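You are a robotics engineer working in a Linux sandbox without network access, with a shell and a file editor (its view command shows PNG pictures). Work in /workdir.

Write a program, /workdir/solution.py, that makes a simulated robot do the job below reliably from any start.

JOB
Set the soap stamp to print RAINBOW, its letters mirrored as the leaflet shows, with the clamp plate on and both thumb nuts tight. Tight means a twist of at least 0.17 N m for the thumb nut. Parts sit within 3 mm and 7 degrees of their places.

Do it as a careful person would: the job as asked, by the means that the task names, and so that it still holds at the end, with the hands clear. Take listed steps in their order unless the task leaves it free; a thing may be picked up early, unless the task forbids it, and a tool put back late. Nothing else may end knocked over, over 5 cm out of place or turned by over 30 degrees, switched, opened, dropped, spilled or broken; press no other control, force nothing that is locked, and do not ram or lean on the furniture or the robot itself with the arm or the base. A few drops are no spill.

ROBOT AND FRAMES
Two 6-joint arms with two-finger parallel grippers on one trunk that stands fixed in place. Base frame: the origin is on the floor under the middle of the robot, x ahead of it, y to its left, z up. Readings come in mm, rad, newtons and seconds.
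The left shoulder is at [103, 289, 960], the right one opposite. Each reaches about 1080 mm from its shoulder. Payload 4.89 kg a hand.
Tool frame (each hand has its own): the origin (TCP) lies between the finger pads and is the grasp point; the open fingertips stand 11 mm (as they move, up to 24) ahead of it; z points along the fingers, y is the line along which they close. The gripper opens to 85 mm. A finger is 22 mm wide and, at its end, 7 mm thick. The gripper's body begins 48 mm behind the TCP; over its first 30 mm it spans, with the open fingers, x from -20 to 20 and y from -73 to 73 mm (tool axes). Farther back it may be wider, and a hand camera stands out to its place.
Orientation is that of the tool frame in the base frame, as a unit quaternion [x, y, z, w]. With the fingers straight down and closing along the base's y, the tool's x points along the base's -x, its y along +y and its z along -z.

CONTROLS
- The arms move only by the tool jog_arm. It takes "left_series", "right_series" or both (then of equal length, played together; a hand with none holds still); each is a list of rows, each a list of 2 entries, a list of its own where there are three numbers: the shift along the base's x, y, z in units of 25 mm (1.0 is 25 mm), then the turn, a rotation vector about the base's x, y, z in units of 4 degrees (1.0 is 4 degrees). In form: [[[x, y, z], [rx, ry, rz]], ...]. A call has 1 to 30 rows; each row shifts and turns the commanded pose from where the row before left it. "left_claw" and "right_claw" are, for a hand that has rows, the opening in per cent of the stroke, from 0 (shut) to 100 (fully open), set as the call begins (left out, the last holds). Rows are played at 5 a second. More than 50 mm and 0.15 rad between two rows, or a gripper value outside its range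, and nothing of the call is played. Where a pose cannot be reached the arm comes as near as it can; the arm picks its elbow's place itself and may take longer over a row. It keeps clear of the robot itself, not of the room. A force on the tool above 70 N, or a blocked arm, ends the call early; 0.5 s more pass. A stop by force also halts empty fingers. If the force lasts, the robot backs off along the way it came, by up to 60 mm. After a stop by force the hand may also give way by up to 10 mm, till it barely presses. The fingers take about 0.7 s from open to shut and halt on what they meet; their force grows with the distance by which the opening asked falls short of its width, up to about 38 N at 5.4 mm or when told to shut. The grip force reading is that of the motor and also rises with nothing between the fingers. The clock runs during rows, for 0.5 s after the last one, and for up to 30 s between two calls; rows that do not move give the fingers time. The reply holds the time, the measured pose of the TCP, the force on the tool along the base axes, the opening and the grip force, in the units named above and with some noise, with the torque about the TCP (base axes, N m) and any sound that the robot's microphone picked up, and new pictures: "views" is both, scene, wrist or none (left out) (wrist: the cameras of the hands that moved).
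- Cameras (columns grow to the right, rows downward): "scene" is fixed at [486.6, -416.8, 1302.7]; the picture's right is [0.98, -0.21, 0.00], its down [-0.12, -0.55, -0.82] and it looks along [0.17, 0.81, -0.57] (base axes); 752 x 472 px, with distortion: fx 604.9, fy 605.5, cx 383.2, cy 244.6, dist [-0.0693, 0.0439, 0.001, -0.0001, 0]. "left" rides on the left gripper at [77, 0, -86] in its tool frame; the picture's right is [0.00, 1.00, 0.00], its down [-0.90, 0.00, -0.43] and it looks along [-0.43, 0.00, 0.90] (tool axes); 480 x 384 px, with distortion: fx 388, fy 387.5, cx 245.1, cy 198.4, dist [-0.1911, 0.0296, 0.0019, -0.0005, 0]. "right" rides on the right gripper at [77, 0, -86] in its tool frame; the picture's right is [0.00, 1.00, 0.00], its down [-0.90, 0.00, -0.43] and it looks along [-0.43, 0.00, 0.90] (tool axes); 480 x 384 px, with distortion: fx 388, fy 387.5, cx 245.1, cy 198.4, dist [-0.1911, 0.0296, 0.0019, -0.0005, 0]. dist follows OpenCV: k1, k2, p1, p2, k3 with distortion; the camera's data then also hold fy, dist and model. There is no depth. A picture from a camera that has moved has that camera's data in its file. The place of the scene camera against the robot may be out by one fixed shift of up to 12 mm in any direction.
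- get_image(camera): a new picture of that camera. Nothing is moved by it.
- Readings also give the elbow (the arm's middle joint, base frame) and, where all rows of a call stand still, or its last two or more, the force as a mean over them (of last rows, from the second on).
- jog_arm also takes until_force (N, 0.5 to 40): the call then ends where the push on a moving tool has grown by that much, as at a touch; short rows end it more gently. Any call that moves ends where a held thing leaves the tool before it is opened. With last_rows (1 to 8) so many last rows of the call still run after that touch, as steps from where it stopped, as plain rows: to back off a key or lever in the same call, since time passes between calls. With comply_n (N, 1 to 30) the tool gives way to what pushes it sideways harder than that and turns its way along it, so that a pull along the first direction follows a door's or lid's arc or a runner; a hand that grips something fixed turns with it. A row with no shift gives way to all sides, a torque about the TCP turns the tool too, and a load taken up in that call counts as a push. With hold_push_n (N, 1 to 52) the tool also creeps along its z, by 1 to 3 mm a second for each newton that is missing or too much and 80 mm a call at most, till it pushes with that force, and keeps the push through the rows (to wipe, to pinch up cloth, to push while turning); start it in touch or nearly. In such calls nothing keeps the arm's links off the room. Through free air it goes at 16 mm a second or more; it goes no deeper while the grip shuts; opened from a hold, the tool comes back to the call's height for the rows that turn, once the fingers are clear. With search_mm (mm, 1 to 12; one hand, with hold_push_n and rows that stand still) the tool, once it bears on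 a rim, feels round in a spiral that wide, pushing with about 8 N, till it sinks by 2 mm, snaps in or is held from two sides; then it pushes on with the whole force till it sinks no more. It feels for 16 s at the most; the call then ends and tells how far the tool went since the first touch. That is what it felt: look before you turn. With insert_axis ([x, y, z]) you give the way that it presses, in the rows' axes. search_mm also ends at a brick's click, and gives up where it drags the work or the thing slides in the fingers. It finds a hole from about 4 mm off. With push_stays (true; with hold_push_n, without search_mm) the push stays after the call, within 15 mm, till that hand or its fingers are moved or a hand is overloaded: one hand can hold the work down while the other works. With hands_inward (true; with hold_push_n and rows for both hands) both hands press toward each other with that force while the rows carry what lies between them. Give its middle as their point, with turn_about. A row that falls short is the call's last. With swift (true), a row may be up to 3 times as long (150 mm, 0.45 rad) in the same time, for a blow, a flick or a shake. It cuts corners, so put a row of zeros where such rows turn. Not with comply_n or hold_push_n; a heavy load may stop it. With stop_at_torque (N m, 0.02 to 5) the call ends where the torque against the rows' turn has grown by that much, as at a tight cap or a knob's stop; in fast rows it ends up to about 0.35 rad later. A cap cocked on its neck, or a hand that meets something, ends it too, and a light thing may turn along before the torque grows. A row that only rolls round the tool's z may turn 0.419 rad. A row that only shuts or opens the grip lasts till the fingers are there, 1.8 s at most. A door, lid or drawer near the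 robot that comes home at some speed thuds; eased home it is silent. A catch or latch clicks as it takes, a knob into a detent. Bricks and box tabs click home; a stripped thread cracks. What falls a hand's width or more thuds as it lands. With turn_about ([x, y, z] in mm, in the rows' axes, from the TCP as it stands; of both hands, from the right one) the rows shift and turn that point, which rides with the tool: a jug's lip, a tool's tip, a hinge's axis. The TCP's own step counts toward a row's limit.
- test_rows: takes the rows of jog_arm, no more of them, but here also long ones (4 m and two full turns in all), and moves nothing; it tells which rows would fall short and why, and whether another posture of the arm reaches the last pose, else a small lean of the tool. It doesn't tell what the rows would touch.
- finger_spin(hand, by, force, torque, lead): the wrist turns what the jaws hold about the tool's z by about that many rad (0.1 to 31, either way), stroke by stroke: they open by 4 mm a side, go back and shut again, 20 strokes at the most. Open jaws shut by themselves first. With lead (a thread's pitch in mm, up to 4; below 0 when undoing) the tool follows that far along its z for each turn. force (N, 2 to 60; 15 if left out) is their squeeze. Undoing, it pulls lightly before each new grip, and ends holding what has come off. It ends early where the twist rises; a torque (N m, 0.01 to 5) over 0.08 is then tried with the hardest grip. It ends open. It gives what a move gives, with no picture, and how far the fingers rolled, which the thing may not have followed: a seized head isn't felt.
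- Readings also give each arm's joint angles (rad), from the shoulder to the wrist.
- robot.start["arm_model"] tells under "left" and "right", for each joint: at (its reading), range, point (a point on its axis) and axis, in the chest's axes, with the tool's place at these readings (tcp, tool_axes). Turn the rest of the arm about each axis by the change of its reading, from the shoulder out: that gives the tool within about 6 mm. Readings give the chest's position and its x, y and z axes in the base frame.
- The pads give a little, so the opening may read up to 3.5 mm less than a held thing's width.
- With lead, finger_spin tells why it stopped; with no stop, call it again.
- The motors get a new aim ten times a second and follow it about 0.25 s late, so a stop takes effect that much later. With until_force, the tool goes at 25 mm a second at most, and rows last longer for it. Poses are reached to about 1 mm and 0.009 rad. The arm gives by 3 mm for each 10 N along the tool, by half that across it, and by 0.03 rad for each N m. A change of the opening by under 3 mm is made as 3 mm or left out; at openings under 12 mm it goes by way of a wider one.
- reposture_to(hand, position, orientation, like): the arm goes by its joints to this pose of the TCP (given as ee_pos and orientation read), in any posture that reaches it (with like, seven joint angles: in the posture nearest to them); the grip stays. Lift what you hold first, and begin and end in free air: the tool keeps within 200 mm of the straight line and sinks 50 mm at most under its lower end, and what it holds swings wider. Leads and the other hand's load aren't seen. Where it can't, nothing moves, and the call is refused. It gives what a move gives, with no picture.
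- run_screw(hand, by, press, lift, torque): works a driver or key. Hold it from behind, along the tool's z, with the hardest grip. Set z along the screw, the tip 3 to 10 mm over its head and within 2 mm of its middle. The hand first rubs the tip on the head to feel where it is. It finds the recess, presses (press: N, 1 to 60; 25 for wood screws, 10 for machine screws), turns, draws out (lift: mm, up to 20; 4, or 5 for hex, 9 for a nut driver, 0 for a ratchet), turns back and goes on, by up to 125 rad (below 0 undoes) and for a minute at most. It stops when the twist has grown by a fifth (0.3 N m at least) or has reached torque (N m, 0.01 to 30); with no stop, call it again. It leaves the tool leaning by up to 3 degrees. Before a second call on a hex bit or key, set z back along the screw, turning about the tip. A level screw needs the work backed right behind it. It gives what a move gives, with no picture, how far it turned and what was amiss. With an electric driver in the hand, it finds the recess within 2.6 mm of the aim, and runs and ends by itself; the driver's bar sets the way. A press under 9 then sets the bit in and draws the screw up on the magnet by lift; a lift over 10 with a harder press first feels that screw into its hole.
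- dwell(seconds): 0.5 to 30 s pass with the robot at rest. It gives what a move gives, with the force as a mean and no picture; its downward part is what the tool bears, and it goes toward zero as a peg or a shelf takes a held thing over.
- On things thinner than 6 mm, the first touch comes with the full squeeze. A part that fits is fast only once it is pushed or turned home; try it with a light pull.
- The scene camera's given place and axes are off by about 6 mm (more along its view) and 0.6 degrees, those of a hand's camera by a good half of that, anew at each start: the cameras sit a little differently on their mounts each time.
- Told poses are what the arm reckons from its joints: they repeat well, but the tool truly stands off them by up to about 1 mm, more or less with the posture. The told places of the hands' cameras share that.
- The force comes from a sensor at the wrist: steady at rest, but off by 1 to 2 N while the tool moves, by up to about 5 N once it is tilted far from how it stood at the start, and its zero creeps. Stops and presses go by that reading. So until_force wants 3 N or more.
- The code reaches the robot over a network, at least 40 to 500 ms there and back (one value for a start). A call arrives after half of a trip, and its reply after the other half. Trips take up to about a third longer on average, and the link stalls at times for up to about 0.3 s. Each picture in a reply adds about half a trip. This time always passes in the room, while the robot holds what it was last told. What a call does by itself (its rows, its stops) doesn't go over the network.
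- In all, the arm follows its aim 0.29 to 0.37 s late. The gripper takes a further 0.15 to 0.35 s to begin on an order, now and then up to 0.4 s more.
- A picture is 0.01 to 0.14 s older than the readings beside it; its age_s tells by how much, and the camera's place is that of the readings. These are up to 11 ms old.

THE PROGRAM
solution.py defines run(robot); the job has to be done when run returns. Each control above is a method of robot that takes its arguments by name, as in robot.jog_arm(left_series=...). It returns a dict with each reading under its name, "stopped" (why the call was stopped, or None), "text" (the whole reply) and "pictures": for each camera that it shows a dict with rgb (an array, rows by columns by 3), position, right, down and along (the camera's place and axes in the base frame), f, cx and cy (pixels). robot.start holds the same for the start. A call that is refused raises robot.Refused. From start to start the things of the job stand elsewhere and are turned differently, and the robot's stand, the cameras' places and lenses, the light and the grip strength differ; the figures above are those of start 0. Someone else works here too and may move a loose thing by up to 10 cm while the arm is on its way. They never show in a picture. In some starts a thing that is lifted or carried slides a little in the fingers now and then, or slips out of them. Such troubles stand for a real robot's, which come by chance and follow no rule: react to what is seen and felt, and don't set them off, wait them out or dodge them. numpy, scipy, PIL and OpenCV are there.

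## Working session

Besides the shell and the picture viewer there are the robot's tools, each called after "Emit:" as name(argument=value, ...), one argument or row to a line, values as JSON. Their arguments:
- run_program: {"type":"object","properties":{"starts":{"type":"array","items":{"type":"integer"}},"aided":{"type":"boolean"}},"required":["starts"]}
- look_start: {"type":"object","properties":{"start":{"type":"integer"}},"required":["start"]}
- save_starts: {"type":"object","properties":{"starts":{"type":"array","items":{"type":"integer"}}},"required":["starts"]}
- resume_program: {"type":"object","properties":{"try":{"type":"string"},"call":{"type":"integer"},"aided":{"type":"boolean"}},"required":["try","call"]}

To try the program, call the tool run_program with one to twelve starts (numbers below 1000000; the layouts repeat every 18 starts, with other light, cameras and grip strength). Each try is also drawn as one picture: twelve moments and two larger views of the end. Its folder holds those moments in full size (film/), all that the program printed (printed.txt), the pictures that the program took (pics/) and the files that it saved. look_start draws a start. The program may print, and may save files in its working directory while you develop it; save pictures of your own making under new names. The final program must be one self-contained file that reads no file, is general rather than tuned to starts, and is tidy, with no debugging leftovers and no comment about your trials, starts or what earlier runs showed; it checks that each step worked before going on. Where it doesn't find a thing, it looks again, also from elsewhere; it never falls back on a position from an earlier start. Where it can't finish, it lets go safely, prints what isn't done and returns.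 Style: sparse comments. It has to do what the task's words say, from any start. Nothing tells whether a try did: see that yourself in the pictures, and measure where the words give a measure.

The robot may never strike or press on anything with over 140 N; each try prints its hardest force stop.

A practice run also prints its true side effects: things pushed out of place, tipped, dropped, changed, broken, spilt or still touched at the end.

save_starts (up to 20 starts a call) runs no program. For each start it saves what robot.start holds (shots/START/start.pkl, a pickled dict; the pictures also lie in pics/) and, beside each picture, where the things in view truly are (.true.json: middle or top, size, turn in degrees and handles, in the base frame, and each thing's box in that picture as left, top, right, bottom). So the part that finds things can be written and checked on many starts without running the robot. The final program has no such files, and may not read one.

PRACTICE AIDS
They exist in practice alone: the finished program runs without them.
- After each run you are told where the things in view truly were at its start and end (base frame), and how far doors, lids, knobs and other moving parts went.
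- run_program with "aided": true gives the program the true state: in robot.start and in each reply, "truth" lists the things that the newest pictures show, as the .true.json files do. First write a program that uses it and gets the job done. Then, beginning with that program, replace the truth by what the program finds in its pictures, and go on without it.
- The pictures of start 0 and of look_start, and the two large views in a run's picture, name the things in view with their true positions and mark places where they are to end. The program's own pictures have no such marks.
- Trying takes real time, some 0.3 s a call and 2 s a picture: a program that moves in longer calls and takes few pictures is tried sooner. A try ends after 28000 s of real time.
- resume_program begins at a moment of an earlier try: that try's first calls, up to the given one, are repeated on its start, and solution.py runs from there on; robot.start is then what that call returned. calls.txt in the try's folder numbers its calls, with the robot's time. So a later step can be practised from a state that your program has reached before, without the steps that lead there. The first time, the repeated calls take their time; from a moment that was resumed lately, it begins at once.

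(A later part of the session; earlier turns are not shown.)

```bash
cd /workdir && cat src/d_vision.py src/e_arm.py
```

```text
# Fitting a shape's edges to pictures

FLAT = (5, 5, 0.001, 0.001, 0.001, 10)


def hidden(points, view, thing, others, grow):
    """Which points of a thing lie behind another thing."""
    behind = np.zeros(len(points), bool)
    for other in others:
        if other is not thing and distance(other.pose, thing.pose) < other.shape.radius + thing.shape.radius + 80:
            back = inv(other.pose)
            behind |= blocked(apply(back, points), apply(back, view.eye), other.shape.boxes, grow)
    return behind


def match_edges(view, thing, others, reach):
    """For the thing's edge points in sight: the points, the pixel gradient across the edge, and where the edge shows."""
    eye = apply(inv(thing.pose), view.eye)
    points, tangents = thing.shape.outline(eye)
    keep = ~blocked(points, eye, thing.shape.boxes, -0.25)
    points, tangents = apply(thing.pose, points[keep]), tangents[keep] @ thing.pose[:3, :3].T
    keep = view.sees(points) & ~hidden(points, view, thing, others, -0.3)
    uv = view.project(points)
    jacobian = np.stack([view.project(points + 0.1 * axis) - uv for axis in np.eye(3)], -1) / 0.1
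    along = np.einsum("nij,nj->ni", jacobian, tangents)
    keep &= norm(along) > 0.3 * view.focal[0] / norm(points - view.eye)
    if not keep.any():
        return np.zeros((0, 3)), np.zeros((0, 3)), np.zeros(0)
    points, uv, jacobian, along = points[keep], uv[keep], jacobian[keep], along[keep] / norm(along[keep])[:, None]
    across = along[:, ::-1] * (-1, 1)
    steps = np.arange(-reach - 1.25, reach + 1.3, 0.5)
    taps = uv[:, None, None] + across[:, None, None] * steps[:, None, None]
    profile = view.sample(taps + along[:, None, None] * np.arange(-1.5, 2)[:, None]).mean(2)
    strength, steps = norm(profile[:, 3:] - profile[:, :-3]), (steps[3:] + steps[:-3]) / 2
    before, middle, after = strength[:, :-2], strength[:, 1:-1], strength[:, 2:]
    peaks = np.where((middle >= before) & (middle > after) & (middle > 8), np.sqrt(middle), 0)
    pick = np.arange(len(points)), np.argmax(peaks * np.exp(-(steps[1:-1] / reach) ** 2), 1)
    offset = steps[1:-1][pick[1]] + 0.25 * (before - after)[pick] / np.minimum(before - 2 * middle + after, -1e-6)[pick]
    return points, np.einsum("ni,nij->nj", across, jacobian), np.where(peaks[pick] > 0, offset, np.nan)


def support(view, thing, others=()):
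    """The share of the thing's edge points in sight that lie on an edge of the picture, and their number."""
    offset = match_edges(view, thing, others, 2)[2]
    return float(np.nansum(np.exp(-(offset / 1.0) ** 2)) / max(len(offset), 1)), len(offset)


def twist_rows(points, gradient, frame):
    return np.hstack([gradient @ frame[:3, :3], np.radians(np.cross(points - place(frame), gradient)) @ frame[:3, :3]])


def solve(rows, offsets, spread, so_far, scale):
    prior, step = np.diag(1 / np.square(spread)), np.zeros(len(spread))
    for _ in range(8):
        weight = 1 / (1 + ((rows @ step - offsets) / scale) ** 2)
        step = np.linalg.solve(rows.T @ (rows * weight[:, None]) + prior, rows.T @ (weight * offsets) - prior @ so_far)
    return step


def nudge(frame, step):
    return frame @ shift(*step[:3]) @ turn(*step[3:]) @ inv(frame)


def fit(thing, views, others=(), spread=FLAT, axes=np.eye(4), reaches=(4, 2.5, 2, 1.5), softness=0.25):
    """Moves the thing till its edges match; spread is how far it may shift along and turn about the given axes."""
    total = np.zeros(6)
    for reach in reaches:
        frame = axes.copy()
        frame[:3, 3] = thing.middle
        points, gradient, offsets = map(np.concatenate, zip(*[match_edges(v, thing, others, reach) for v in views]))
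        found = np.isfinite(offsets)
        step = solve(twist_rows(points[found], gradient[found], frame), offsets[found], spread, total, reach * softness)
        thing.pose = nudge(frame, step) @ thing.pose
        total += step


def around(pose):
    return [pose @ shift(x, y) for x, y in ((0, 0), (2, 0), (-2, 0), (0, 2), (0, -2))]


def best_fit(thing, views, others, starts, **options):
    """Fits from several starting poses and keeps the one that matches best. Returns its support."""
    results = []
    for thing.pose in starts:
        fit(thing, views, others, **options)
        shares, counts = np.transpose([support(view, thing, others) for view in views])
        results.append((shares @ counts / (counts.sum() + 5), thing.pose))
    share, thing.pose = max(results, key=lambda result: result[0])
    return share


def calibrate(sightings):
    """Sets the camera's mount so that all sightings of a thing agree. Returns the table's height."""
    things, told, rays, heights = map(np.array, zip(*sightings))
    sigma = norm(rays) / 900
    mean = (things[:, None] == things) / sigma ** 2
    mean /= mean.sum(1, keepdims=True)

    def residuals(p):
        T = told @ nudge(np.eye(4), p[:6])
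        ray = np.einsum("nij,nj->ni", T[:, :3, :3], rays)
        spots = T[:, :2, 3] + ray[:, :2] * ((TABLE_HEIGHT + p[6] + heights - T[:, 2, 3]) / ray[:, 2])[:, None]
        return np.r_[((spots - mean @ spots) / sigma[:, None]).ravel(), p / (2.5, 2.5, 6, 0.4, 0.4, 0.4, 0.5)]

    p = least_squares(residuals, np.zeros(7), loss="soft_l1").x
    View.mount = nudge(np.eye(4), p[:6])
    calibrate.dbg = p, np.median(abs(residuals(p)[:-7] * np.repeat(sigma, 2))) #DBG
    return TABLE_HEIGHT + p[6]


# Finding things

def arc(x, y, radius_x, radius_y, start, end):
    return [(x + radius_x * np.cos(a), y + radius_y * np.sin(a)) for a in np.radians(np.linspace(start, end, 17))]


# The middle lines of the strokes of each mirrored letter, seen from above.
STROKES = dict(
    W=[[(-7.7, 7), (-3.7, -5), (0, 6), (3.7, -5), (7.7, 7)]],
    O=[arc(0, 0, 5.7, 5.7, 0, 360)],
    B=[[(3.7, -7), (3.7, 7)], [(3.7, 5.8)] + arc(0, 3.1, 2.4, 2.7, 90, 270) + [(3.7, 0.4)],
       arc(-0.6, -2.7, 3.2, 3.1, 90, 270) + [(3.7, -5.8)]],
    N=[[(-4.8, 7), (-4.8, -5.5), (4.8, 5.5), (4.8, -7)]],
    I=[[(0, -7), (0, 7)]],
    A=[[(-5.1, -7), (0, 5.5), (5.1, -7)], [(-3, -1.9), (3, -1.9)]],
    R=[[(4.3, -7), (4.3, 7)], [(4.3, 5.8)] + arc(1.7, 2.9, 2.9, 2.9, 90, 270) + [(4.3, 0)], [(1.5, -0.5), (-3.5, -7)]],
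    P=[[(3.5, -7), (3.5, 7)], [(3.5, 5.8)] + arc(0, 2.9, 3, 2.9, 90, 270) + [(3.5, 0)]],
    E=[[(2.8, -7), (2.8, 7)]] + [[(2.8, y), (-2.9, y)] for y in (-5.8, 0, 5.8)])
GLYPH_HEIGHT, GLYPH_STEP, GLYPH_HALF, GLYPH_PLAY = 35.0, 0.6, 18, 4


def glyph_ink(name, points):
    """1 on the letter and 0 beside it, at points of the block's frame."""
    gap = np.full(points.shape[:-1], np.inf)
    for stroke in STROKES[name]:
        for a, b in zip(np.array(stroke, float), np.array(stroke[1:], float)):
            t = np.clip((points[..., :2] - a) @ (b - a) / ((b - a) @ (b - a)), 0, 1)
            gap = np.minimum(gap, norm(points[..., :2] - a - t[..., None] * (b - a)))
    return 1 / (1 + np.exp(np.maximum(gap - 1.5, abs(points[..., 1]) - 7.2) / 0.35))


@lru_cache(None)
def glyph_templates():
    labels, inks, faces = list(product(STROKES, range(0, 360, 5))), [], []
    for name, angle in labels:
        points = grid(turn(z=-angle), GLYPH_HALF * GLYPH_STEP, GLYPH_HALF * GLYPH_STEP, GLYPH_STEP).reshape(-1, 3)
        inks.append(glyph_ink(name, points))
        faces.append((abs(points[:, 0]) < WIDTH[name] / 2 - 0.4) & (abs(points[:, 1]) < 8.6))
    disc = np.tile(norm(points) < 11.5, (len(labels), 1))
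    return labels, np.array(inks, np.float32), np.array(faces, np.float32), disc.astype(np.float32)


def correlation(patches, inks, masks):
    """Of each patch with each template, inside that template's mask."""
    patches = patches - patches.mean(1, keepdims=True)
    count = masks.sum(1)
    inks = (inks - ((inks * masks).sum(1) / count)[:, None]) * masks
    variance = np.square(patches) @ masks.T - np.square(patches @ masks.T) / count
    return patches @ inks.T / np.sqrt(np.maximum(variance, 1e-6)) / norm(inks)


def purple(rgb):
    return np.log((rgb[..., 0] + 8) ** 0.6 * (rgb[..., 2] + 8) ** 0.4 / (rgb[..., 1] + 8))


def read_glyph(view, frame):
    """The likeliest letters around the origin of a frame in the letters' plane: (score, name, pose of the block)."""
    labels, inks, faces, disc = glyph_templates()
    half, size = (GLYPH_HALF + GLYPH_PLAY) * GLYPH_STEP, 2 * GLYPH_HALF + 1
    rgb = view.sample(view.project(grid(frame, half, half, GLYPH_STEP)))
    hue, dark = [np.lib.stride_tricks.sliding_window_view(image, (size, size)).reshape(-1, size * size)
                 for image in (purple(rgb), -rgb[..., 1])]
    scores = (correlation(hue, inks, disc) + correlation(dark, inks, faces)) / 2
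    best, found = scores.max(0), []
    for k in np.argsort(-best):
        name, angle = labels[k]
        if best[k] < best.max() - 0.08:
            break
        period = 180 if name in SAME_BOTH_WAYS else 360
        if all(other != name or abs(wrap(angle - yaw(inv(frame) @ T), period)) > 17 for _, other, T in found):
            x, y = (np.array(divmod(scores[:, k].argmax(), 2 * GLYPH_PLAY + 1)) - GLYPH_PLAY) * GLYPH_STEP
            found.append((float(best[k]), name, frame @ shift(x, y, -GLYPH_HEIGHT) @ turn(z=angle)))
    return found[:10]


def glyph_match(view, thing):
    """How well the top of a block shows its letter; 0 for other things."""
    if thing.name not in WIDTH:
        return 0.0
    points = grid(shift(z=GLYPH_HEIGHT), WIDTH[thing.name] / 2 - 0.4, 8.4, 0.6).reshape(-1, 3)
    rgb, ink = view.sample(view.project(apply(thing.pose, points)))[None], glyph_ink(thing.name, points)[None]
    return float(correlation(np.vstack([purple(rgb), -rgb[..., 1]]), ink, np.ones_like(ink)).mean())


def fit_held(thing, view, others):
    """Finds how a thing sits in the fingers: it may have slid down or swung between the pads. Returns its support."""
    start, results = thing.pose, []
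    for drop, swing in product(np.arange(0, 17, 2.0), (0, -8, 8, -16, 16)):
        thing.pose = shift(z=-drop) @ nudge(view.tool @ shift(z=14), (0, 0, 0, 0, swing, 0)) @ start
        fit(thing, [view], others, (0.15, 0.001, 2, 0.001, 0.6, 0.001), view.tool, (3, 2, 1.5))
        share, count = support(view, thing, others)
        score = share * count / (count + 5) + glyph_match(view, thing) - 0.025 * abs(swing) - 0.004 * drop
        results.append((score, share, thing.pose))
    _, share, thing.pose = max(results, key=lambda result: result[0])
    return share


def table_map(view, room, height, step):
    """The view laid flat at a height over the table: points, colours, and where the table is in sight."""
    points = grid(shift(room.front + 190, room.left - 300, room.top + height), 215, 320, step)
    rgb, valid = view.flatten(points)
    return points, rgb, valid & room.holds(points, -20)


def in_sight(view, thing, others, radius=10):
    """Whether the top of a small thing shows whole and from not too low."""
    top = np.r_[thing.middle[:2], apply(thing.pose, thing.shape.hull)[:, 2].max()]
    ray = view.eye - top
    return (ray[2] > 0.64 * norm(ray) and view.sees(top + np.array(circle(radius, 0))[:, 0]).all()
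            and not hidden(top[None], view, thing, others, radius - 10)[0])


def find_blocks(view, room, others):
    points, rgb, valid = table_map(view, room, GLYPH_HEIGHT, 1.0)
    hue = purple(rgb) * valid
    ink = np.clip(cv2.GaussianBlur(hue, (0, 0), 1) - cv2.blur(hue, (41, 41)) / (cv2.blur(1.0 * valid, (41, 41)) + 1e-6), 0, 1)
    ink *= valid & (abs(warmth(rgb) - room.tone) < 0.55)
    _, _, stats, _ = cv2.connectedComponentsWithStats(
        cv2.morphologyEx((ink > 0.09).astype(np.uint8), cv2.MORPH_CLOSE, np.ones((5, 5), np.uint8)))
    found = []
    for left, top, width, height, area in stats[1:]:
        if not 20 < area < 420 or max(width, height) > 30:
            continue
        centre = points[top, left] + ((height - 1) / 2, (width - 1) / 2, 0)
        if not in_sight(view, Thing("I", shift(*centre[:2], room.top)), others):
            continue
        options = []
        for score, name, pose in read_glyph(view, shift(*centre)):
            if score > 0.58:
                block = Thing(name, pose, norm(view.eye - centre))
                fit(block, [view], others, (1.5, 1.5, 0.001, 0.001, 0.001, 6), reaches=(2.5, 2, 1.5))
                options.append((score, support(view, block, others)[0], block))
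        if options:
            score, share, block = max(options, key=lambda o: o[0] + 0.4 * o[1])
            block.dbg = score, share, options #DBG
            if score > 0.62 and share > 0.42:
                found.append(block)
    return found


def find_nuts(view, room, others):
    points, rgb, valid = table_map(view, room, 11, 1.0)
    brass = np.clip(np.maximum((warmth(rgb) - room.tone - 0.3) / 0.4, (rgb[..., 1] - 200) / 40), 0, 1)
    radius = norm(grid(np.eye(4), 20, 20, 1.0))
    kernel = 1.0 * ((radius > 4.5) & (radius < 12)) - 0.5 * ((radius > 14) & (radius < 20))
    response = cv2.filter2D(((2 * brass - 1) * valid).astype(np.float32), -1, kernel / abs(kernel).sum())
    found = []
    for at in np.argwhere((response > 0.45) & (response == cv2.dilate(response, np.ones((21, 21))))):
        nut = Thing("nut", shift(*points[tuple(at)][:2], room.top))
        nut.seen_from = norm(view.eye - nut.middle)
        if in_sight(view, nut, others) and all(distance(nut.pose, other.pose) > 15 for other in found):
            share = best_fit(nut, [view], others, around(nut.pose), spread=(3, 3, 0.001, 0.001, 0.001, 0.001))
            hole, face = [np.median(view.sample(view.project(apply(nut.pose, circle(r, 14))))[..., 0]) for r in (1.5, 7)]
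            nut.dbg = share, hole / face #DBG
            if share > 0.4 and hole < 0.6 * face:
                found.append(nut)
    return found


def find_bar(name, views, room, height):
    """Where the holder or the plate lies, roughly."""
    total, seen = 0, 0
    for view in views:
        points, rgb, valid = table_map(view, room, height, 2.0)
        cast = warmth(rgb) - room.tone
        if name == "plate":
            match = np.clip(-cast / 0.6, 0, 1)
        else:
            glare = rgb[..., 1] / np.median(rgb[..., 1][valid]) - 1.3 if valid.any() else 0
            match = np.clip(np.maximum(cast / 0.2, glare / 0.3), 0, 1)
        total, seen = total + (2 * match - 1) * valid, seen + valid
    evidence = (total / np.maximum(seen, 1) - 0.3 * (seen == 0)).astype(np.float32)
    half_x, half_y = SHAPES[name].hull.max(0)[:2]
    best = (-np.inf, None)
    for angle in np.arange(-180, 0, 2.0):
        local = abs(grid(turn(z=-angle), 120, 120, 2.0))
        beyond = np.maximum(local[..., 0] - half_x, local[..., 1] - half_y)
        kernel = np.where(beyond < 0, 1.0, -1.0 * (beyond < 12))
        if name == "plate":
            kernel[(local[..., 0] < 55) & (local[..., 1] < 10)] = 0
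        response = cv2.filter2D(evidence, -1, kernel / abs(kernel).sum(), borderType=cv2.BORDER_CONSTANT)
        at = np.unravel_index(response.argmax(), response.shape)
        if response[at] > best[0]:
            best = (response[at], shift(*points[at][:2], room.top) @ turn(z=angle))
    return best


# The arm

STILL = [[0.0, 0.0, 0.0], [0.0, 0.0, 0.0]]


def row(step, rotation=(0, 0, 0)):
    return [[float(s) / 25 for s in step], [float(r) / 4 for r in rotation]]


def attitude(heading, lean=(0, 0)):
    """The hand pointing down, turned to a heading and then leant by a rotation vector about x and y."""
    return turn(*lean) @ turn(z=heading) @ DOWN


class Arm:
    def __init__(self, robot):
        self.robot, self.reading = robot, robot.start
        model = robot.start["arm_model"]["left"]
        point = np.array(model["point"], float) + robot.start["chest position"]
        tcp = np.array(model["tcp"], float) + robot.start["chest position"]
        across, along = np.array(model["axis"][1]), np.array(model["tool_axes"][2])
        self.base = point[0]
        self.hand_length = (tcp - point[5]) @ along
        self.wrist_length = norm(tcp - self.hand_length * along - point[5])
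        self.offset = (self.base - point[5]) @ across
        self.wrist_offset = (point[4] - point[5]) @ across
        self.reach = norm(np.cross(point[3] - point[1], across)) + norm(np.cross(point[4] - point[3], across))
        self.roll_limit = np.degrees(model["range"][6][1]) - 6

    @property
    def pose(self):
        T = shift(*self.reading["left_ee_pos"])
        T[:3, :3] = Rotation.from_quat(self.reading["left_orientation"]).as_matrix()
        return T

    @property
    def opening(self):
        return float(self.reading["left_grip_width"])

    @property
    def force(self):
        return np.array(self.reading.get("left_mean force", self.reading["left_contact_force"]), float)

    def bearing(self, T):
        """The direction of the arm's plane."""
        x, y, _ = place(T) - self.hand_length * T[:3, 2] - self.base
        return np.arctan2(y, x) + np.arcsin(min(1, self.offset / np.hypot(x, y)))

    def wrist(self, T):
        """The middles of the wrist's joints, and the slack that is left to the arm's limits."""
        angle, along = self.bearing(T), T[:3, 2]
        across = np.array([-np.sin(angle), np.cos(angle), 0])
        link = np.cross(along, across)
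        bend = norm(link)
        link /= max(bend, 1e-6)
        last = place(T) - self.hand_length * along
        middle = last - self.wrist_length * link
        first = middle + self.wrist_offset * across
        roll = np.degrees(np.arccos(np.clip(-T[:3, 0] @ link, -1, 1)))
        stretch = norm(first - self.base)
        slack = min(self.reach - 12 - stretch, stretch - 230, self.roll_limit - roll, 100 * (bend - 0.45))
        return np.array([first, middle, last]), slack

    def split(self, T):
        """Heading and lean of a pose; the heading is counted so that the wrist never passes its stop."""
        axis = np.cross(-UP, T[:3, 2])
        lean = axis[:2] / max(norm(axis), 1e-9) * (180 - tilt(T))
        bearing = np.degrees(self.bearing(T))
        return bearing + wrap(yaw(inv(turn(*lean)) @ T @ DOWN) - bearing), lean

    def between(self, A, B, step=36.0, angle=7.5):
        """The poses of an even motion from A to B, without A."""
        (heading, lean), (heading_to, lean_to) = self.split(A), self.split(B)
        swing = np.hypot(heading_to - heading, norm(lean_to - lean))
        count = max(1, int(np.ceil(max(distance(A, B) / step, swing / angle))))
        return [shift(*(place(A) + t * (place(B) - place(A))))
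                @ attitude(heading + t * (heading_to - heading), lean + t * (lean_to - lean))
                for t in np.arange(1, count + 1) / count]

    def jog(self, rows, opening=None, **options):
        if opening is not None:
            options["left_claw"] = float(np.clip(opening / 85 * 100, 0, 100))
        return self.call("jog_arm", left_series=rows, **options)

    def call(self, control, **arguments):
        """Tells why the call was stopped, if it was."""
        try:
            self.reading = getattr(self.robot, control)(**arguments)
        except self.robot.Refused as refusal:
            raise Trouble(f"a move was refused: {refusal}")
        return self.reading["stopped"]

    def follow(self, poses, opening=None, picture=False):
        starts = [self.pose] + poses[:-1]
        rows = [row(place(B) - place(A), rotvec(B @ inv(A))) for A, B in zip(starts, poses)]
        rows += [STILL] * (2 if picture else 1)
        for first in range(0, len(rows), 30):
            views = "wrist" if picture and first + 30 >= len(rows) else "none"
            stopped = self.jog(rows[first:first + 30], opening if first == 0 else None, views=views)
            if stopped:
                raise Trouble(f"a move was stopped: {stopped}")

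    def view(self):
        if "left" not in (self.reading.get("pictures") or {}):
            self.reading = {**self.reading, "pictures": self.robot.get_image(camera="left")["pictures"]}
        return View(self.reading["pictures"]["left"], self.pose, self.opening)

    def feel(self, stops, force, step):
        """Moves through the poses in steps of that size till it touches something; tells whether it did."""
        poses = [self.pose]
        for T in stops:
            poses += self.between(poses[-1], T, step, 4)
        rows = [row(place(B) - place(A), rotvec(B @ inv(A))) for A, B in zip(poses, poses[1:])]
        return self.push(rows, force)

    def push(self, rows, force):
        for first in range(0, len(rows), 28):
            stopped = self.jog(rows[first:first + 28] + [STILL] * 2, until_force=force)
            if stopped and "as was asked" not in stopped:
                raise Trouble(f"a move was stopped: {stopped}")
            if stopped:
                return True
        return False

    def lower(self, depth, force=4.0, step=1.5):
        count = max(1, int(np.ceil(depth / step)))
        return self.push([row(-UP * round(depth) / count)] * count, force)

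    def settle(self, goal, point, weights, tolerance, tilts=(-0.5, 0, 0.5)):
        """Brings a point of the tool frame to where the goal has it.

        The arm aims in whole mm and half degrees, so small tilts make up the rest, and each correction
        ends with a short drop, which loads the joints as the way down will. weights: 2 x 2, on the level error.
        """
        target = apply(goal, point)
        if not close(self.pose, goal, 8, 4):
            self.feel([goal], 5, 3)
        for _ in range(5):
            now = self.pose
            error, twist = target - apply(now, point), rotvec(goal @ inv(now))
            if norm(weights @ error[:2]) < tolerance and abs(error[2]) < 1 and abs(twist[2]) < 0.4 and norm(twist) < 1.3:
                return
            options = []
            for extra in product(tilts, tilts, [0]):
                rotation = np.round(2 * twist) / 2 + extra
                step = target - place(now) - apply(turn(*rotation), now[:3, :3] @ point)
                cost = norm(weights @ (step - np.round(step))[:2]) ** 2 + 0.05 * norm(rotation - twist) ** 2
                options.append((cost, np.round(step), rotation))
            _, step, rotation = min(options, key=lambda option: option[0])
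            if self.jog([row(step + 3 * UP, rotation), STILL, row(-3 * UP), STILL]):
                raise Trouble(f"a move was stopped: {self.reading['stopped']}")

    def set_opening(self, opening):
        self.jog([STILL], opening)
        if abs(self.opening - opening) > 2 and self.reading["left_gripper_force"] < 25:
            self.jog([STILL] * 3)
```

```bash
cd /workdir && cat src/f_planner.py src/g_scene.py
```

```text
# Planning

CAMERA = np.array([77.0, 0.0, -86.0])
LEANS = [(0.0, 0.0)] + [(size * np.cos(a), size * np.sin(a)) for size in (12, 24) for a in np.arange(8) * np.pi / 4]


@lru_cache(None)
def hand_corners(opening):
    return corners(hand_boxes(opening))


class Planner:
    """Keeps the hand, its load and the wrist clear of the room and of the known things."""

    def __init__(self, arm, room, things):
        self.arm, self.room, self.things = arm, room, things

    def clearance(self, tool, opening, load=None, skip=()):
        """Room to spare at a pose, negative where it is too tight. load: points of a held thing in the tool frame."""
        wrist, slack = self.arm.wrist(tool)
        opening = int(round(opening))
        points = apply(tool, hand_corners(opening))
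        gap = min(slack, self.room.gap(wrist) - 58, self.room.gap(points) - 0.5)
        if gap < -30:
            return gap
        if load is not None:
            points = np.vstack([points, apply(tool, load)])
            gap = min(gap, self.room.gap(points[-len(load):]) + 1)
        low, high = points.min(0) - 10, points.max(0) + 10
        back = inv(tool)
        for thing in self.things:
            hull = apply(thing.pose, thing.shape.hull)
            if thing in skip or (hull.min(0) > high).any() or (hull.max(0) < low).any():
                continue
            gap = min(gap, box_gap(apply(back, hull), hand_boxes(opening)).min() - 2,
                      box_gap(apply(inv(thing.pose), points), thing.shape.boxes).min() - 2)
        return gap

    def free(self, tool, opening, load=None, skip=()):
        return self.clearance(tool, opening, load, skip) >= 0

    def hub(self, heading=0.0):
        return shift(self.room.front + 90, self.room.left - 340, self.room.top + 150) @ attitude(heading)

    def route(self, goal, opening, load=None):
        """Poses that lead from where the hand is to the goal: straight, over a higher way, or by the table's middle."""
        start = self.arm.pose
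        ways = [[]]
        for height in (100, 150):
            ways.append([shift(z=max(0, self.room.top + height - T[2, 3])) @ T for T in (start, goal)])
        headings = [self.arm.split(T)[0] for T in (start, goal)]
        ways += [[ways[1][0], self.hub(headings[0]), self.hub(headings[1]), ways[1][1]],
                 [self.hub(headings[0]), self.hub(headings[1])]]
        least = min(0, self.clearance(start, opening, load) - 1)
        for way in ways:
            stops = [start] + way + [goal]
            legs = [(A, B) for A, B in zip(stops, stops[1:]) if abs(A - B).max() > 1e-6] or [(start, goal)]
            if all(self.clearance(T, opening, load) >= least for A, B in legs for T in self.arm.between(A, B, 10, 5)):
                return [T for A, B in legs for T in self.arm.between(A, B)]
        raise Trouble("no free way for the hand")

    def viewpoint(self, target, span, heading, lean=(0, 0), opening=85):
        """A free pose near the wished attitude whose camera sees the target from that distance."""
        sight = CAMERA + span * np.array([-np.sin(np.radians(20)), 0, np.cos(np.radians(20))])
        options = sorted(product(range(-180, 180, 30), LEANS), key=lambda o: abs(o[0]) / 4 + norm(o[1]))
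        for swing, extra in options:
            T = shift(*target) @ attitude(heading + swing, np.add(lean, extra)) @ shift(*-sight)
            if self.clearance(T, opening) > 5:
                return T
        return None


# What is known about the things

def title(name):
    return f"letter {name}" if name in WIDTH else name


def nearest_half_turn(pose, heading):
    """The pose of a thing that looks the same from both ends, taken the way round that is nearer to the heading."""
    return pose @ turn(z=180) if abs(wrap(yaw(pose) - heading)) > 90 else pose


class Scene:
    def __init__(self, view):
        self.room = Room(view)
        self.things, self.mounted, self.sightings = [], [], []
        self.holder = self.plate = None

    @property
    def loose(self):
        return [t for t in self.things if t.name not in ("holder", "plate", "rest") and t not in self.mounted]

    def known(self, name):
        return [t for t in self.things if t.name == name and not t.misses and t not in self.mounted]

    def learn(self, views):
        """Measures the table, calibrates the camera and lists the things from a first round of views."""
        for _ in range(2):
            self.room.measure(views)
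            self.things.clear()
            self.sightings.clear()
            for view in views:
                self.observe(view, [])
            self.recalibrate()
        for name in ("holder", "plate"):
            self.locate(name, views)
        for thing in self.loose:
            if thing.misses or thing.seen_in and not in_sight(thing.seen_in, thing, self.things):
                self.things.remove(thing)

    def recalibrate(self):
        if len(self.sightings) > 12:
            top = calibrate(self.sightings)
            for thing in self.things:
                thing.pose = shift(z=top - self.room.top) @ thing.pose
            self.room.top = top

    def observe(self, view, held):
        """Brings the list of loose blocks and nuts up to date."""
        loose = self.loose
        fixed = [t for t in self.things if t not in loose and not t.misses] + held
        unseen = list(loose)
        for found in find_blocks(view, self.room, fixed) + find_nuts(view, self.room, fixed):
            thing = min((t for t in unseen if (t.name == "nut") == (found.name == "nut")),
                        key=lambda t: distance(t.pose, found.pose), default=None)
            if thing is None or distance(thing.pose, found.pose) > 14:
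                thing = found
                self.things.append(thing)
            else:
                unseen.remove(thing)
            if found.seen_from < thing.seen_from + 40 or distance(thing.pose, found.pose) > 4:
                if found.name in SAME_BOTH_WAYS:
                    found.pose = nearest_half_turn(found.pose, yaw(thing.pose))
                thing.name, thing.pose, thing.seen_from = found.name, found.pose, found.seen_from
            thing.misses, thing.seen_in = 0, view
            self.sightings.append((thing.number, view.told, apply(inv(view.pose), found.middle),
                                   found.middle[2] - self.room.top))
        for thing in unseen:
            if in_sight(view, thing, self.things + held, 15):
                thing.misses += 1
                if thing.misses > 1:
                    self.things.remove(thing)

    def locate(self, name, views):
        """Looks for the holder or the plate anywhere in the views."""
        score, pose = find_bar(name, views, self.room, 12 if name == "holder" else 16)
        options = []
        for height in (0,) if name == "holder" else (REST_HEIGHT, 0):
            bar = Thing(name, shift(z=height) @ pose)
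            options.append((best_fit(bar, views, [], around(bar.pose), reaches=(8, 6, 4, 2.5, 2, 1.5)), height, bar.pose))
        share, height, pose = max(options, key=lambda option: option[0])
        dbg("locate", name, round(score, 2), round(share, 2), height, place(pose), round(yaw(pose), 1)) #DBG
        if score < 0.4 or share < 0.5:
            return
        if getattr(self, name) is None:
            setattr(self, name, Thing(name, pose @ turn(z=180 * (yaw(pose) > 0))))
        bar = getattr(self, name)
        self.put(bar, nearest_half_turn(pose, yaw(bar.pose)))
        if height:
            self.things[:] = [t for t in self.things if t.name != "rest"] + [Thing("rest", shift(z=-height) @ pose)]

    def put(self, thing, pose):
        """Notes where a thing is; what is mounted goes with the holder."""
        if thing is self.holder:
            for part in self.mounted:
                part.pose = pose @ inv(thing.pose) @ part.pose
        thing.pose, thing.misses = pose, 0
        if thing not in self.things:
            self.things.append(thing)

    def refit(self, thing, view, held=()):
        """Measures a thing again near its known place."""
        trial, others = Thing(thing.name, thing.pose), [t for t in self.things if t is not thing] + list(held)
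        spread = (1, 1, 0.001, 0.001, 0.001, 150 / thing.shape.radius)
        share = best_fit(trial, [view], others, [thing.pose], spread=spread)
        if thing.name in ("holder", "plate"):
            fit(trial, [view], others, spread, reaches=(4, 4), softness=0.8)
        dbg("  refit", thing.name, share, support(view, trial, others)[1], glyph_match(view, trial), place(inv(thing.pose) @ trial.pose)[:2], yaw(inv(thing.pose) @ trial.pose)) #DBG
        if share < 0.38 or thing.name in WIDTH and glyph_match(view, trial) < 0.35:
            thing.misses = 1
            raise Trouble(f"the {title(thing.name)} is not where it was")
        self.put(thing, trial.pose)

    def shows(self, part, view):
        """Whether a mounted part shows at its place."""
        if part.name not in WIDTH:
            trial = Thing(part.name, part.pose)
            others = [t for t in self.things if t is not part]
            share = best_fit(trial, [view], others, [part.pose], spread=(0.5, 0.5, 1, 0.001, 0.001, 0.3))
            dbg("  shows", part.name, share, support(view, trial, others)[1], place(inv(part.pose) @ trial.pose)) #DBG
            return share > 0.4 and distance(trial.pose, part.pose) < 2.5
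        for score, name, pose in read_glyph(view, part.pose @ shift(z=GLYPH_HEIGHT)):
            twist = wrap(yaw(inv(part.pose) @ pose), 180 if name in "NI" else 1 if name == "O" else 360)
            if name == part.name and score > 0.5 and abs(twist) <= 10:
                dbg("  shows", name, score, twist, place(inv(part.pose) @ pose)[:2]) #DBG
                return True
        return False
```

```bash
cd /workdir && cat src/h_grasps.py src/i_job.py
```

```text
# Grasps

HOVER = shift(z=-60)
LIFT = shift(z=56)


class Grasp:
    """The tool's pose in a thing's frame, the width that the fingers meet, and the opening to come with."""

    def __init__(self, name, pose, point, heading, lean, width, margin):
        self.width, self.opening = width, width + 12
        tool = pose @ shift(*point) @ turn(z=heading) @ turn(y=lean) @ DOWN
        tool = tool @ shift(-6 * np.clip(-tool[2, 0] / 0.6, -1, 1), 0, 8 - fingertip(width))
        lowest = apply(tool, corners(finger_boxes(width)[:2]))[:, 2].min()
        floor = apply(pose, SHAPES[name].hull)[:, 2].min() + margin
        self.tool = inv(pose) @ shift(z=max(0, floor - lowest)) @ tool


def slope(tool):
    return 180 - tilt(tool)


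def squared(grip, thing):
    """The pads draw a thing to their middle and turn it till its faces lie flat on them."""
    middle = apply(grip, thing.shape.boxes[0].mean(0) * UP)
    axis = grip[:3, np.argmax(abs(grip[1, :2]))]
    twist = np.degrees(np.cross(axis, (0, np.sign(axis[1]), 0))) * (thing.name != "nut")
    return nudge(shift(*middle), np.r_[0, -middle[1], 0, twist]) @ grip


def fitting_grasps(name, pose):
    """The grasps with which a thing can go straight to its place, best first."""
    if name in WIDTH:
        # The fingers keep off the side that faces the letters set before.
        return [Grasp(name, pose, (max(0, 12.5 - WIDTH[name] / 2), 0, 22), heading, 0, 18, 2)
                for heading in (0, 180) if tilt(pose) < 5]
    if name == "nut":
        return [Grasp(name, pose, (0, 0, 12), heading - yaw(pose), 0, 25, 4)
                for heading in range(0, 360, 30) if tilt(pose) < 5]
    options = product((0, 20, -20, 40, -40), (0, 180), (0, 10, -10, 20, -20, 30, -30))
    width, margin = (40, 1.5) if name == "plate" else (48, 3)
    return [Grasp(name, pose, (x, 0, 8), heading, lean, width, margin)
            for x, heading, lean in sorted(options, key=lambda o: abs(o[0]) + abs(o[2]))]


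def moving_grasps(name, pose):
    """The grasps with which a thing can be taken elsewhere, the most upright first."""
    if name in WIDTH:
        grasps = [Grasp(name, pose, (0, 0, 22), heading, lean, WIDTH[name] if heading % 180 else 18, 1.5)
                  for heading, lean in product(range(0, 360, 90), range(-90, 91, 9))]
    elif name == "nut":
        grasps = [Grasp(name, pose, (0, 0, 10), heading, lean, 25, 2.5)
                  for heading, lean in product(range(0, 360, 30), range(-45, 46, 9))]
    else:
        return fitting_grasps(name, pose)
    grasps = [g for g in grasps if slope(pose @ g.tool) < 57 and abs((pose @ g.tool)[2, 1]) < 0.2]
    return sorted(grasps, key=lambda g: round(slope(pose @ g.tool)))


# The job

SWEEP = [(90, 130, 40), (90, 300, 0), (90, 470, -40), (270, 470, -40), (270, 300, 0), (270, 130, 40)]


class Job:
    def __init__(self, robot):
        self.robot, self.arm = robot, Arm(robot)
        self.scene = Scene(self.arm.view())
        self.room = self.scene.room
        self.planner = Planner(self.arm, self.room, self.scene.things)
        self.held = self.grasp = self.grip = self.first_grip = None
        self.barred = []

    @property
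    def row_end(self):
        return sum(WIDTH.get(t.name, 0) for t in self.scene.mounted) - POCKET_END

    # Moving and looking

    def load(self):
        """The held thing, in a list, at its present pose."""
        if self.held is None:
            return []
        self.held.pose = self.arm.pose @ self.grip
        return [self.held]

    def go(self, tool, opening=None, picture=False):
        load = apply(self.grip, self.held.shape.hull) if self.held else None
        poses = self.planner.route(tool, self.arm.opening if opening is None else opening, load)
        self.arm.follow(poses, opening, picture)
        self.check_grip()

    def rise(self, height):
        self.arm.follow(self.arm.between(self.arm.pose, shift(z=height) @ self.arm.pose, 15))
        self.check_grip()

    def look(self, tool, opening=None):
        self.go(tool, opening, picture=True)
        view = self.arm.view()
        self.scene.observe(view, self.load())
        return view

    def look_at(self, target, span, heading):
        tool = self.planner.viewpoint(target, span, heading)
        if tool is None:
            raise Trouble("no free place to look from")
        return self.look(tool, 85)

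    def sweep(self, swing=0):
        return [((self.room.front + x, self.room.left - y, self.room.top), heading + swing) for x, y, heading in SWEEP]

    def survey(self):
        self.robot.jog_arm(right_series=[row((np.array([380, -380, 1080]) - self.robot.start["right_ee_pos"]) / 16)] * 16)
        self.room.back, self.room.slant, self.room.right = self.room.front + 340, 0, self.room.left - 600
        views = []
        for target, heading in self.sweep():
            self.go(self.planner.viewpoint(target, 310, heading), 85, picture=True)
            views.append(self.arm.view())
        self.scene.learn(views)
        dbg("room", {k: round(float(v), 2) for k, v in self.room.__dict__.items()}, calibrate.dbg) #DBG
        dbg([(t.name, *place(t.pose)[:2].round().astype(int).tolist(), round(yaw(t.pose))) for t in self.scene.things]) #DBG

    def find(self, name):
        """The thing of that name. If it isn't known, it is looked for, first near where it was and then all over."""
        scene = self.scene
        lost = [t for t in scene.things if t.name == name and t not in scene.mounted]
        plan = [(np.r_[t.middle[:2], self.room.top], heading) for t in lost[-1:] for heading in (0, -70)]
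        plan += self.sweep() + self.sweep(50) + self.sweep(-50)
        while not scene.known(name):
            if not plan:
                raise GiveUp(f"the {title(name)} was not found")
            target, heading = plan.pop(0)
            view = self.look_at(target, 300, heading)
            if name in ("holder", "plate"):
                scene.locate(name, [view])
        return min(scene.known(name), key=lambda t: t.seen_from)

    # Taking and setting down

    def check_grip(self):
        if self.held and abs(self.arm.opening - self.grasp.width) > 3.5:
            raise Trouble(f"the {title(self.held.name)} left the fingers")

    def reachable(self, thing, pose, grasp, margin=0):
        tool = pose @ grasp.tool
        return not any(close(tool, T, 8, 40) for T in self.barred) and all(
            self.planner.clearance(T, grasp.opening, skip=[thing]) >= margin
            for T in (tool, tool @ HOVER, LIFT @ tool, tool @ shift(z=-15), tool @ shift(z=-30)))

    def direct_grasp(self, thing, pose, goal):
        """A grasp that is free at the pose and at the goal, with the least turning of the hand."""
        heading = self.arm.split(self.arm.pose)[0]
        options = fitting_grasps(thing.name, pose)
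        if thing.name not in ("holder", "plate"):
            options.sort(key=lambda g: abs(self.arm.split(pose @ g.tool)[0] - heading))
        skip = [thing, self.scene.holder] + self.scene.mounted
        for grasp in options:
            there = self.goal_for(thing, goal, grasp) @ grasp.tool
            if self.reachable(thing, pose, grasp) and all(
                    self.planner.free(T, grasp.opening, skip=skip) for T in (there, LIFT @ there)):
                return grasp
        return None

    def goal_for(self, thing, goal, grasp):
        if thing.name == "nut":
            return shift(*place(goal)) @ turn(z=-yaw(grasp.tool @ DOWN))
        return goal

    def spots(self, thing, count=8):
        """Free places on the table, the nearest first."""
        room, others = self.room, [t for t in self.scene.things if t is not thing]
        points = grid(shift(room.front + 190, room.left - 300, room.top), 160, 260, 20).reshape(-1, 3)
        points = points[room.holds(points, 45)]
        space = np.min([box_gap(apply(inv(t.pose), points + 6 * UP), t.shape.boxes) for t in others], 0)
        points = points[np.argsort(norm(points - thing.middle) + 6 * np.maximum(0, thing.shape.radius + 20 - space))]
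        found = []
        for point in points:
            if len(found) < count and all(self.planner.clearance(shift(*point + 100 * UP) @ attitude(heading), 40) > 8
                                          for heading in (-90, 0, 90)):
                found.append(shift(*point))
        return found

    def regrasp(self, thing, goal):
        """A grasp and a pose on the table, from where the thing can be taken better."""
        spots = self.spots(thing)
        for grasp in moving_grasps(thing.name, thing.pose):
            if self.reachable(thing, thing.pose, grasp):
                for spot, swing in product(spots, (0, 45, -45, 90, -90, 135, -135, 180)):
                    pose = spot @ turn(z=yaw(thing.pose) + swing)
                    if self.reachable(thing, pose, grasp) and self.direct_grasp(thing, pose, goal):
                        return grasp, pose
        raise Trouble(f"the {title(thing.name)} cannot be reached")

    def plan(self, thing, goal):
        for swing in (0, 180) if thing.name in ROW and thing.name in SAME_BOTH_WAYS else (0,):
            grasp = self.direct_grasp(thing, thing.pose @ turn(z=swing), goal)
            if grasp:
                thing.pose = thing.pose @ turn(z=swing)
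                return grasp, None
        return self.regrasp(thing, goal)

    def fetch(self, name, goal):
        """Takes up the thing in a grasp that suits its goal, setting it down on the way if need be."""
        for _ in range(6):
            thing = self.find(name)
            grasp, spot = self.plan(thing, goal)
            pose = thing.pose
            view = self.look(pose @ grasp.tool @ HOVER, grasp.opening)
            if thing.misses or thing.name != name:
                raise Trouble(f"the {title(name)} is not where it was")
            if thing.seen_in is not view:
                self.scene.refit(thing, view)
            if close(pose, thing.pose, 10, 15) and self.reachable(thing, thing.pose, grasp, -1):
                self.take(thing, grasp)
                if spot is None:
                    return
                self.set_down(spot)
        raise Trouble(f"no good grasp of the {title(name)}")

    def take(self, thing, grasp):
        tool = thing.pose @ grasp.tool
        dbg("take", thing.name, place(thing.pose), round(yaw(thing.pose)), "heading, lean", self.arm.split(tool), "t", self.arm.reading["time_s"]) #DBG
        if self.arm.feel([tool @ shift(z=-45), tool], 7, 5):
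            thing.misses = 1
            self.barred.append(tool)
            raise Trouble(f"the hand touched something on its way to the {title(thing.name)}")
        self.arm.set_opening(0)
        self.scene.things.remove(thing)
        self.held, self.grasp = thing, grasp
        self.grip = squared(inv(self.arm.pose) @ thing.pose, thing)
        self.check_grip()
        before = self.grip #DBG
        self.load()
        level = turn(z=yaw(self.arm.pose @ turn(z=-90)) + 90)
        fit(thing, [self.arm.view()], self.scene.things, (1.5,) + (0.001,) * 5, level, (3, 2, 1.5))
        self.grip = self.first_grip = inv(self.arm.pose) @ thing.pose
        dbg("  first", place(self.grip) - place(before), support(self.arm.view(), thing, self.scene.things)) #DBG
        self.rise(LIFT[2, 3])

    def measure_grip(self, view):
        self.held.pose = self.arm.pose @ self.first_grip
        share = fit_held(self.held, view, self.scene.things)
        grip = inv(self.arm.pose) @ self.held.pose
        dbg("  grip", self.held.name, share, support(view, self.held, self.scene.things)[1], glyph_match(view, self.held), place(grip) - place(self.first_grip), rotvec(grip @ inv(self.first_grip))[1]) #DBG
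        if share > 0.38:
            self.grip = grip

    def release(self):
        thing = self.load()[0]
        self.arm.set_opening(self.grasp.opening - 2)
        self.held = None
        self.scene.put(thing, thing.pose)
        return thing

    def set_down(self, pose):
        self.measure_grip(self.look(LIFT @ pose @ inv(self.grip)))
        tool = pose @ inv(self.grip)
        touched = self.arm.feel([shift(z=45) @ tool, shift(z=5) @ tool], 6, 5) or self.arm.lower(10)
        self.measure_grip(self.arm.view())
        if not touched or self.load()[0].pose[2, 3] > pose[2, 3] + 4:
            raise Trouble(f"the {title(self.held.name)} did not come to stand on the table")
        thing = self.release()
        self.scene.put(thing, shift(*place(thing.pose)[:2], pose[2, 3]) @ turn(z=yaw(thing.pose)))
        thing.number = next(NUMBERS)
        self.arm.follow(self.arm.between(self.arm.pose, self.arm.pose @ HOVER, 15))

    # The holder

    def workable(self, pose, margin=0):
        """Whether the hand can stand upright over the whole of a holder at that pose, and turn over the studs."""
        return all(self.planner.clearance(pose @ shift(x, 0, z) @ attitude(heading - yaw(pose)), 36,
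                                          skip=self.scene.things) > margin
                   for x, z, heading in product((-STUD, STUD), (54, 110), (0, 90, -90, 140, -140)))

    def holder(self):
        """The holder, drawn a little way out first if the arm has no room over it."""
        holder = self.find("holder")
        if self.workable(holder.pose):
            return holder
        self.scene.refit(holder, self.look_at(holder.middle, 230, 0))
        others = [t for t in self.scene.things if t is not holder and t not in self.scene.mounted]
        hulls = np.vstack([apply(t.pose, t.shape.hull) for t in others])
        moves = sorted(product(range(-150, 151, 10), range(-150, 151, 10), range(-24, 25, 8)),
                       key=lambda m: np.hypot(m[0], m[1]) + abs(m[2]) / 3)
        for x, y, angle in moves:
            pose = shift(x, y) @ holder.pose @ turn(z=angle)
            if (self.room.holds(apply(pose, holder.shape.hull), 10).all()
                    and box_gap(apply(inv(pose), hulls), holder.shape.boxes[:1] * (1, 1, 9)).min() > 14
                    and self.workable(pose, 4)):
                for grasp in fitting_grasps("holder", pose):
                    if self.reachable(holder, holder.pose, grasp) and self.reachable(holder, pose, grasp):
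                        dbg("move holder", x, y, angle) #DBG
                        self.scene.refit(holder, self.look(holder.pose @ grasp.tool @ HOVER, grasp.opening))
                        self.take(holder, grasp)
                        self.set_down(pose)
                        self.scene.refit(holder, self.look_at(holder.middle, 230, 0))
                        return holder
        raise Trouble("there is no room for the arm over the holder")

    # The steps

    def height(self):
        """Of the held thing over the holder's underside."""
        return (inv(self.scene.holder.pose) @ self.load()[0].pose)[2, 3]

    def over(self, seat, height, x=0, y=0):
        """The tool's pose that has the held thing over its seat, which is a pose in the holder's frame."""
        return self.scene.holder.pose @ shift(x, y, height - seat[2, 3]) @ seat @ inv(self.grip)

    def aim(self, seat, height, side=0):
        """Looks at the held thing and the holder from above the seat."""
        self.go(self.over(seat, height, y=side), picture=True)
        view = self.arm.view()
        self.measure_grip(view)
        self.scene.refit(self.scene.holder, view, self.load())

    def sink(self, seat, clear, play, offsets, weights, tolerance, tilts=(-0.5, 0, 0.5)):
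        """Lowers the held thing from a clear height onto its seat, trying the offsets in turn where it is held up."""
        holder = self.scene.holder
        weights = np.diag(weights) @ holder.pose[:2, :2].T
        for x, y in offsets:
            if self.arm.feel([self.over(seat, clear + 1, x, y)], 5, 3):
                self.rise(7)
            view = self.arm.view()
            self.measure_grip(view)
            if self.held.name != "plate":
                self.scene.refit(holder, view, self.load())
            self.arm.settle(self.over(seat, clear, x, y), place(self.grip), weights, tolerance, tilts)
            before = place(inv(holder.pose @ seat) @ self.load()[0].pose) #DBG
            touched = self.arm.lower(self.height() - seat[2, 3] + 4)
            dbg("  sink", (x, y), before, touched, place(inv(holder.pose @ seat) @ self.load()[0].pose), self.arm.force @ holder.pose[:3, :3]) #DBG
            if self.height() > seat[2, 3] + play:
                self.measure_grip(self.arm.view())
            if touched and self.height() < seat[2, 3] + play:
                return
            self.rise(max(3, round(clear - self.height())))
        raise Trouble(f"the {title(self.held.name)} did not go in")

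    def mount(self, part, seat):
        """Draws the hand back and makes sure that the part shows on its seat."""
        scene = self.scene
        scene.put(part, scene.holder.pose @ seat)
        scene.mounted.append(part)
        self.go(LIFT @ self.arm.pose, picture=True)
        view = self.arm.view()
        for heading in (0, -60, 60):
            scene.refit(scene.holder, view)
            if scene.shows(part, view):
                return
            view = self.look_at(part.middle, 190, heading)
        scene.mounted.remove(part)
        part.misses = 1
        raise Trouble(f"the {title(part.name)} is not on its seat")

    def set_letter(self, name):
        holder, width = self.holder(), WIDTH[name]
        gap = min(3, (POCKET_END - self.row_end - width) / 2)
        seat = shift(self.row_end + gap + width / 2, 0, POCKET_FLOOR)
        self.fetch(name, holder.pose @ seat)
        self.aim(seat, 58)
        offsets = [(0, 0), (0, 0.6), (0, -0.6), (1.2, 0), (-1.2, 0), (0, 1.2), (0, -1.2)]
        self.sink(seat, RIM + 2.5, 3.5, offsets, (0.3, 1), 0.25)
        if name != ROW[-1]:
            self.close_up(gap)
            seat = shift(-gap) @ seat
        self.mount(self.release(), seat)

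    def close_up(self, gap):
        """Slides the held letter along the pocket till it meets the row."""
        along = self.scene.holder.pose[:3, 0]
        self.arm.jog([row(UP - along * max(0, round(gap - 2)))] + [STILL] * 3)
        rest = self.arm.force @ along
        for _ in range(6):
            self.arm.jog([row(-along)] + [STILL] * 3)
            dbg("  slide", place(inv(self.scene.holder.pose) @ self.load()[0].pose) - (self.row_end + WIDTH[self.held.name] / 2, 0, 12), self.arm.force @ self.scene.holder.pose[:3, :3]) #DBG
            if self.arm.force @ along - rest > 1.3:
                return

    def set_plate(self):
        holder, plate = self.holder(), self.find("plate")
        plate.pose = nearest_half_turn(plate.pose, yaw(holder.pose))
        seat = shift(z=RIM)
        self.fetch("plate", holder.pose @ seat)
        self.aim(seat, 66, 55 * np.sign((inv(holder.pose) @ plate.pose)[1, 3]))
        self.go(self.over(seat, 62))
        self.sink(seat, 51, 3, [(0, 0), (0, 0.7), (0, -0.7), (0.9, 0), (-0.9, 0)], (1, 1), 0.45, (0,))
        self.mount(self.release(), seat)

    def set_nut(self, stud):
        holder = self.holder()
        self.fetch("nut", holder.pose @ shift(stud, 0, PLATE_TOP))
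        seat = inv(holder.pose) @ self.goal_for(self.held, holder.pose @ shift(stud, 0, NUT_START), self.grasp)
        self.aim(seat, 58)
        self.sink(seat, STUD_TOP + 3, 1.8, [(0, 0), (1, 0), (-1, 0), (0, 1), (0, -1), (2, 0), (-2, 0)], (1, 1), 0.4)
        nut = self.release()
        self.arm.settle(holder.pose @ seat @ self.grasp.tool, (0, 0, 16), np.eye(2), 0.5, (0,))
        rolled = 0
        for _ in range(6):
            stopped = self.arm.call("finger_spin", hand="left", by=25, force=15, torque=0.3, lead=1.0)
            rolled += self.arm.reading["fingers rolled"]
            dbg("  spin", stopped, rolled, place(inv(holder.pose @ seat @ self.grasp.tool) @ self.arm.pose), self.arm.split(self.arm.pose)) #DBG
            if "torque" in (stopped or ""):
                break
        self.mount(nut, shift(stud, 0, PLATE_TOP))

    def assemble(self):
        steps = [(self.set_letter, name) for name in ROW]
        steps += [(self.set_plate,), (self.set_nut, -STUD), (self.set_nut, STUD)]
        failures = 0
        while len(self.scene.mounted) < len(steps):
            step, *arguments = steps[len(self.scene.mounted)]
            checkpoint(self) #DBG
            try:
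                if failures:
                    self.recover()
                step(*arguments)
                self.scene.recalibrate()
                failures = 0
            except Trouble as trouble:
                print(f"{trouble}; trying again")
                dbg("TROUBLE", trouble, place(self.arm.pose), self.arm.opening) #DBG
                failures += 1
                if failures > 5:
                    raise GiveUp(str(trouble))
        self.look_at(self.scene.holder.middle, 230, 0)

    def recover(self):
        if self.held and abs(self.arm.opening - self.grasp.width) > 3.5:
            lost, self.held = self.load()[0], None
            self.scene.put(lost, shift(*place(lost.pose)[:2], self.room.top) @ turn(z=yaw(lost.pose)))
            lost.misses = 1
        self.rise(max(3, self.room.top + 85 - self.arm.pose[2, 3]))
        if self.held:
            self.set_down(self.spots(self.held)[0] @ turn(z=yaw(self.load()[0].pose)))


def run(robot):
    try:
        job = Job(robot)
        job.survey()
        job.assemble()
    except GiveUp as reason:
        print("not finished:", reason)
```

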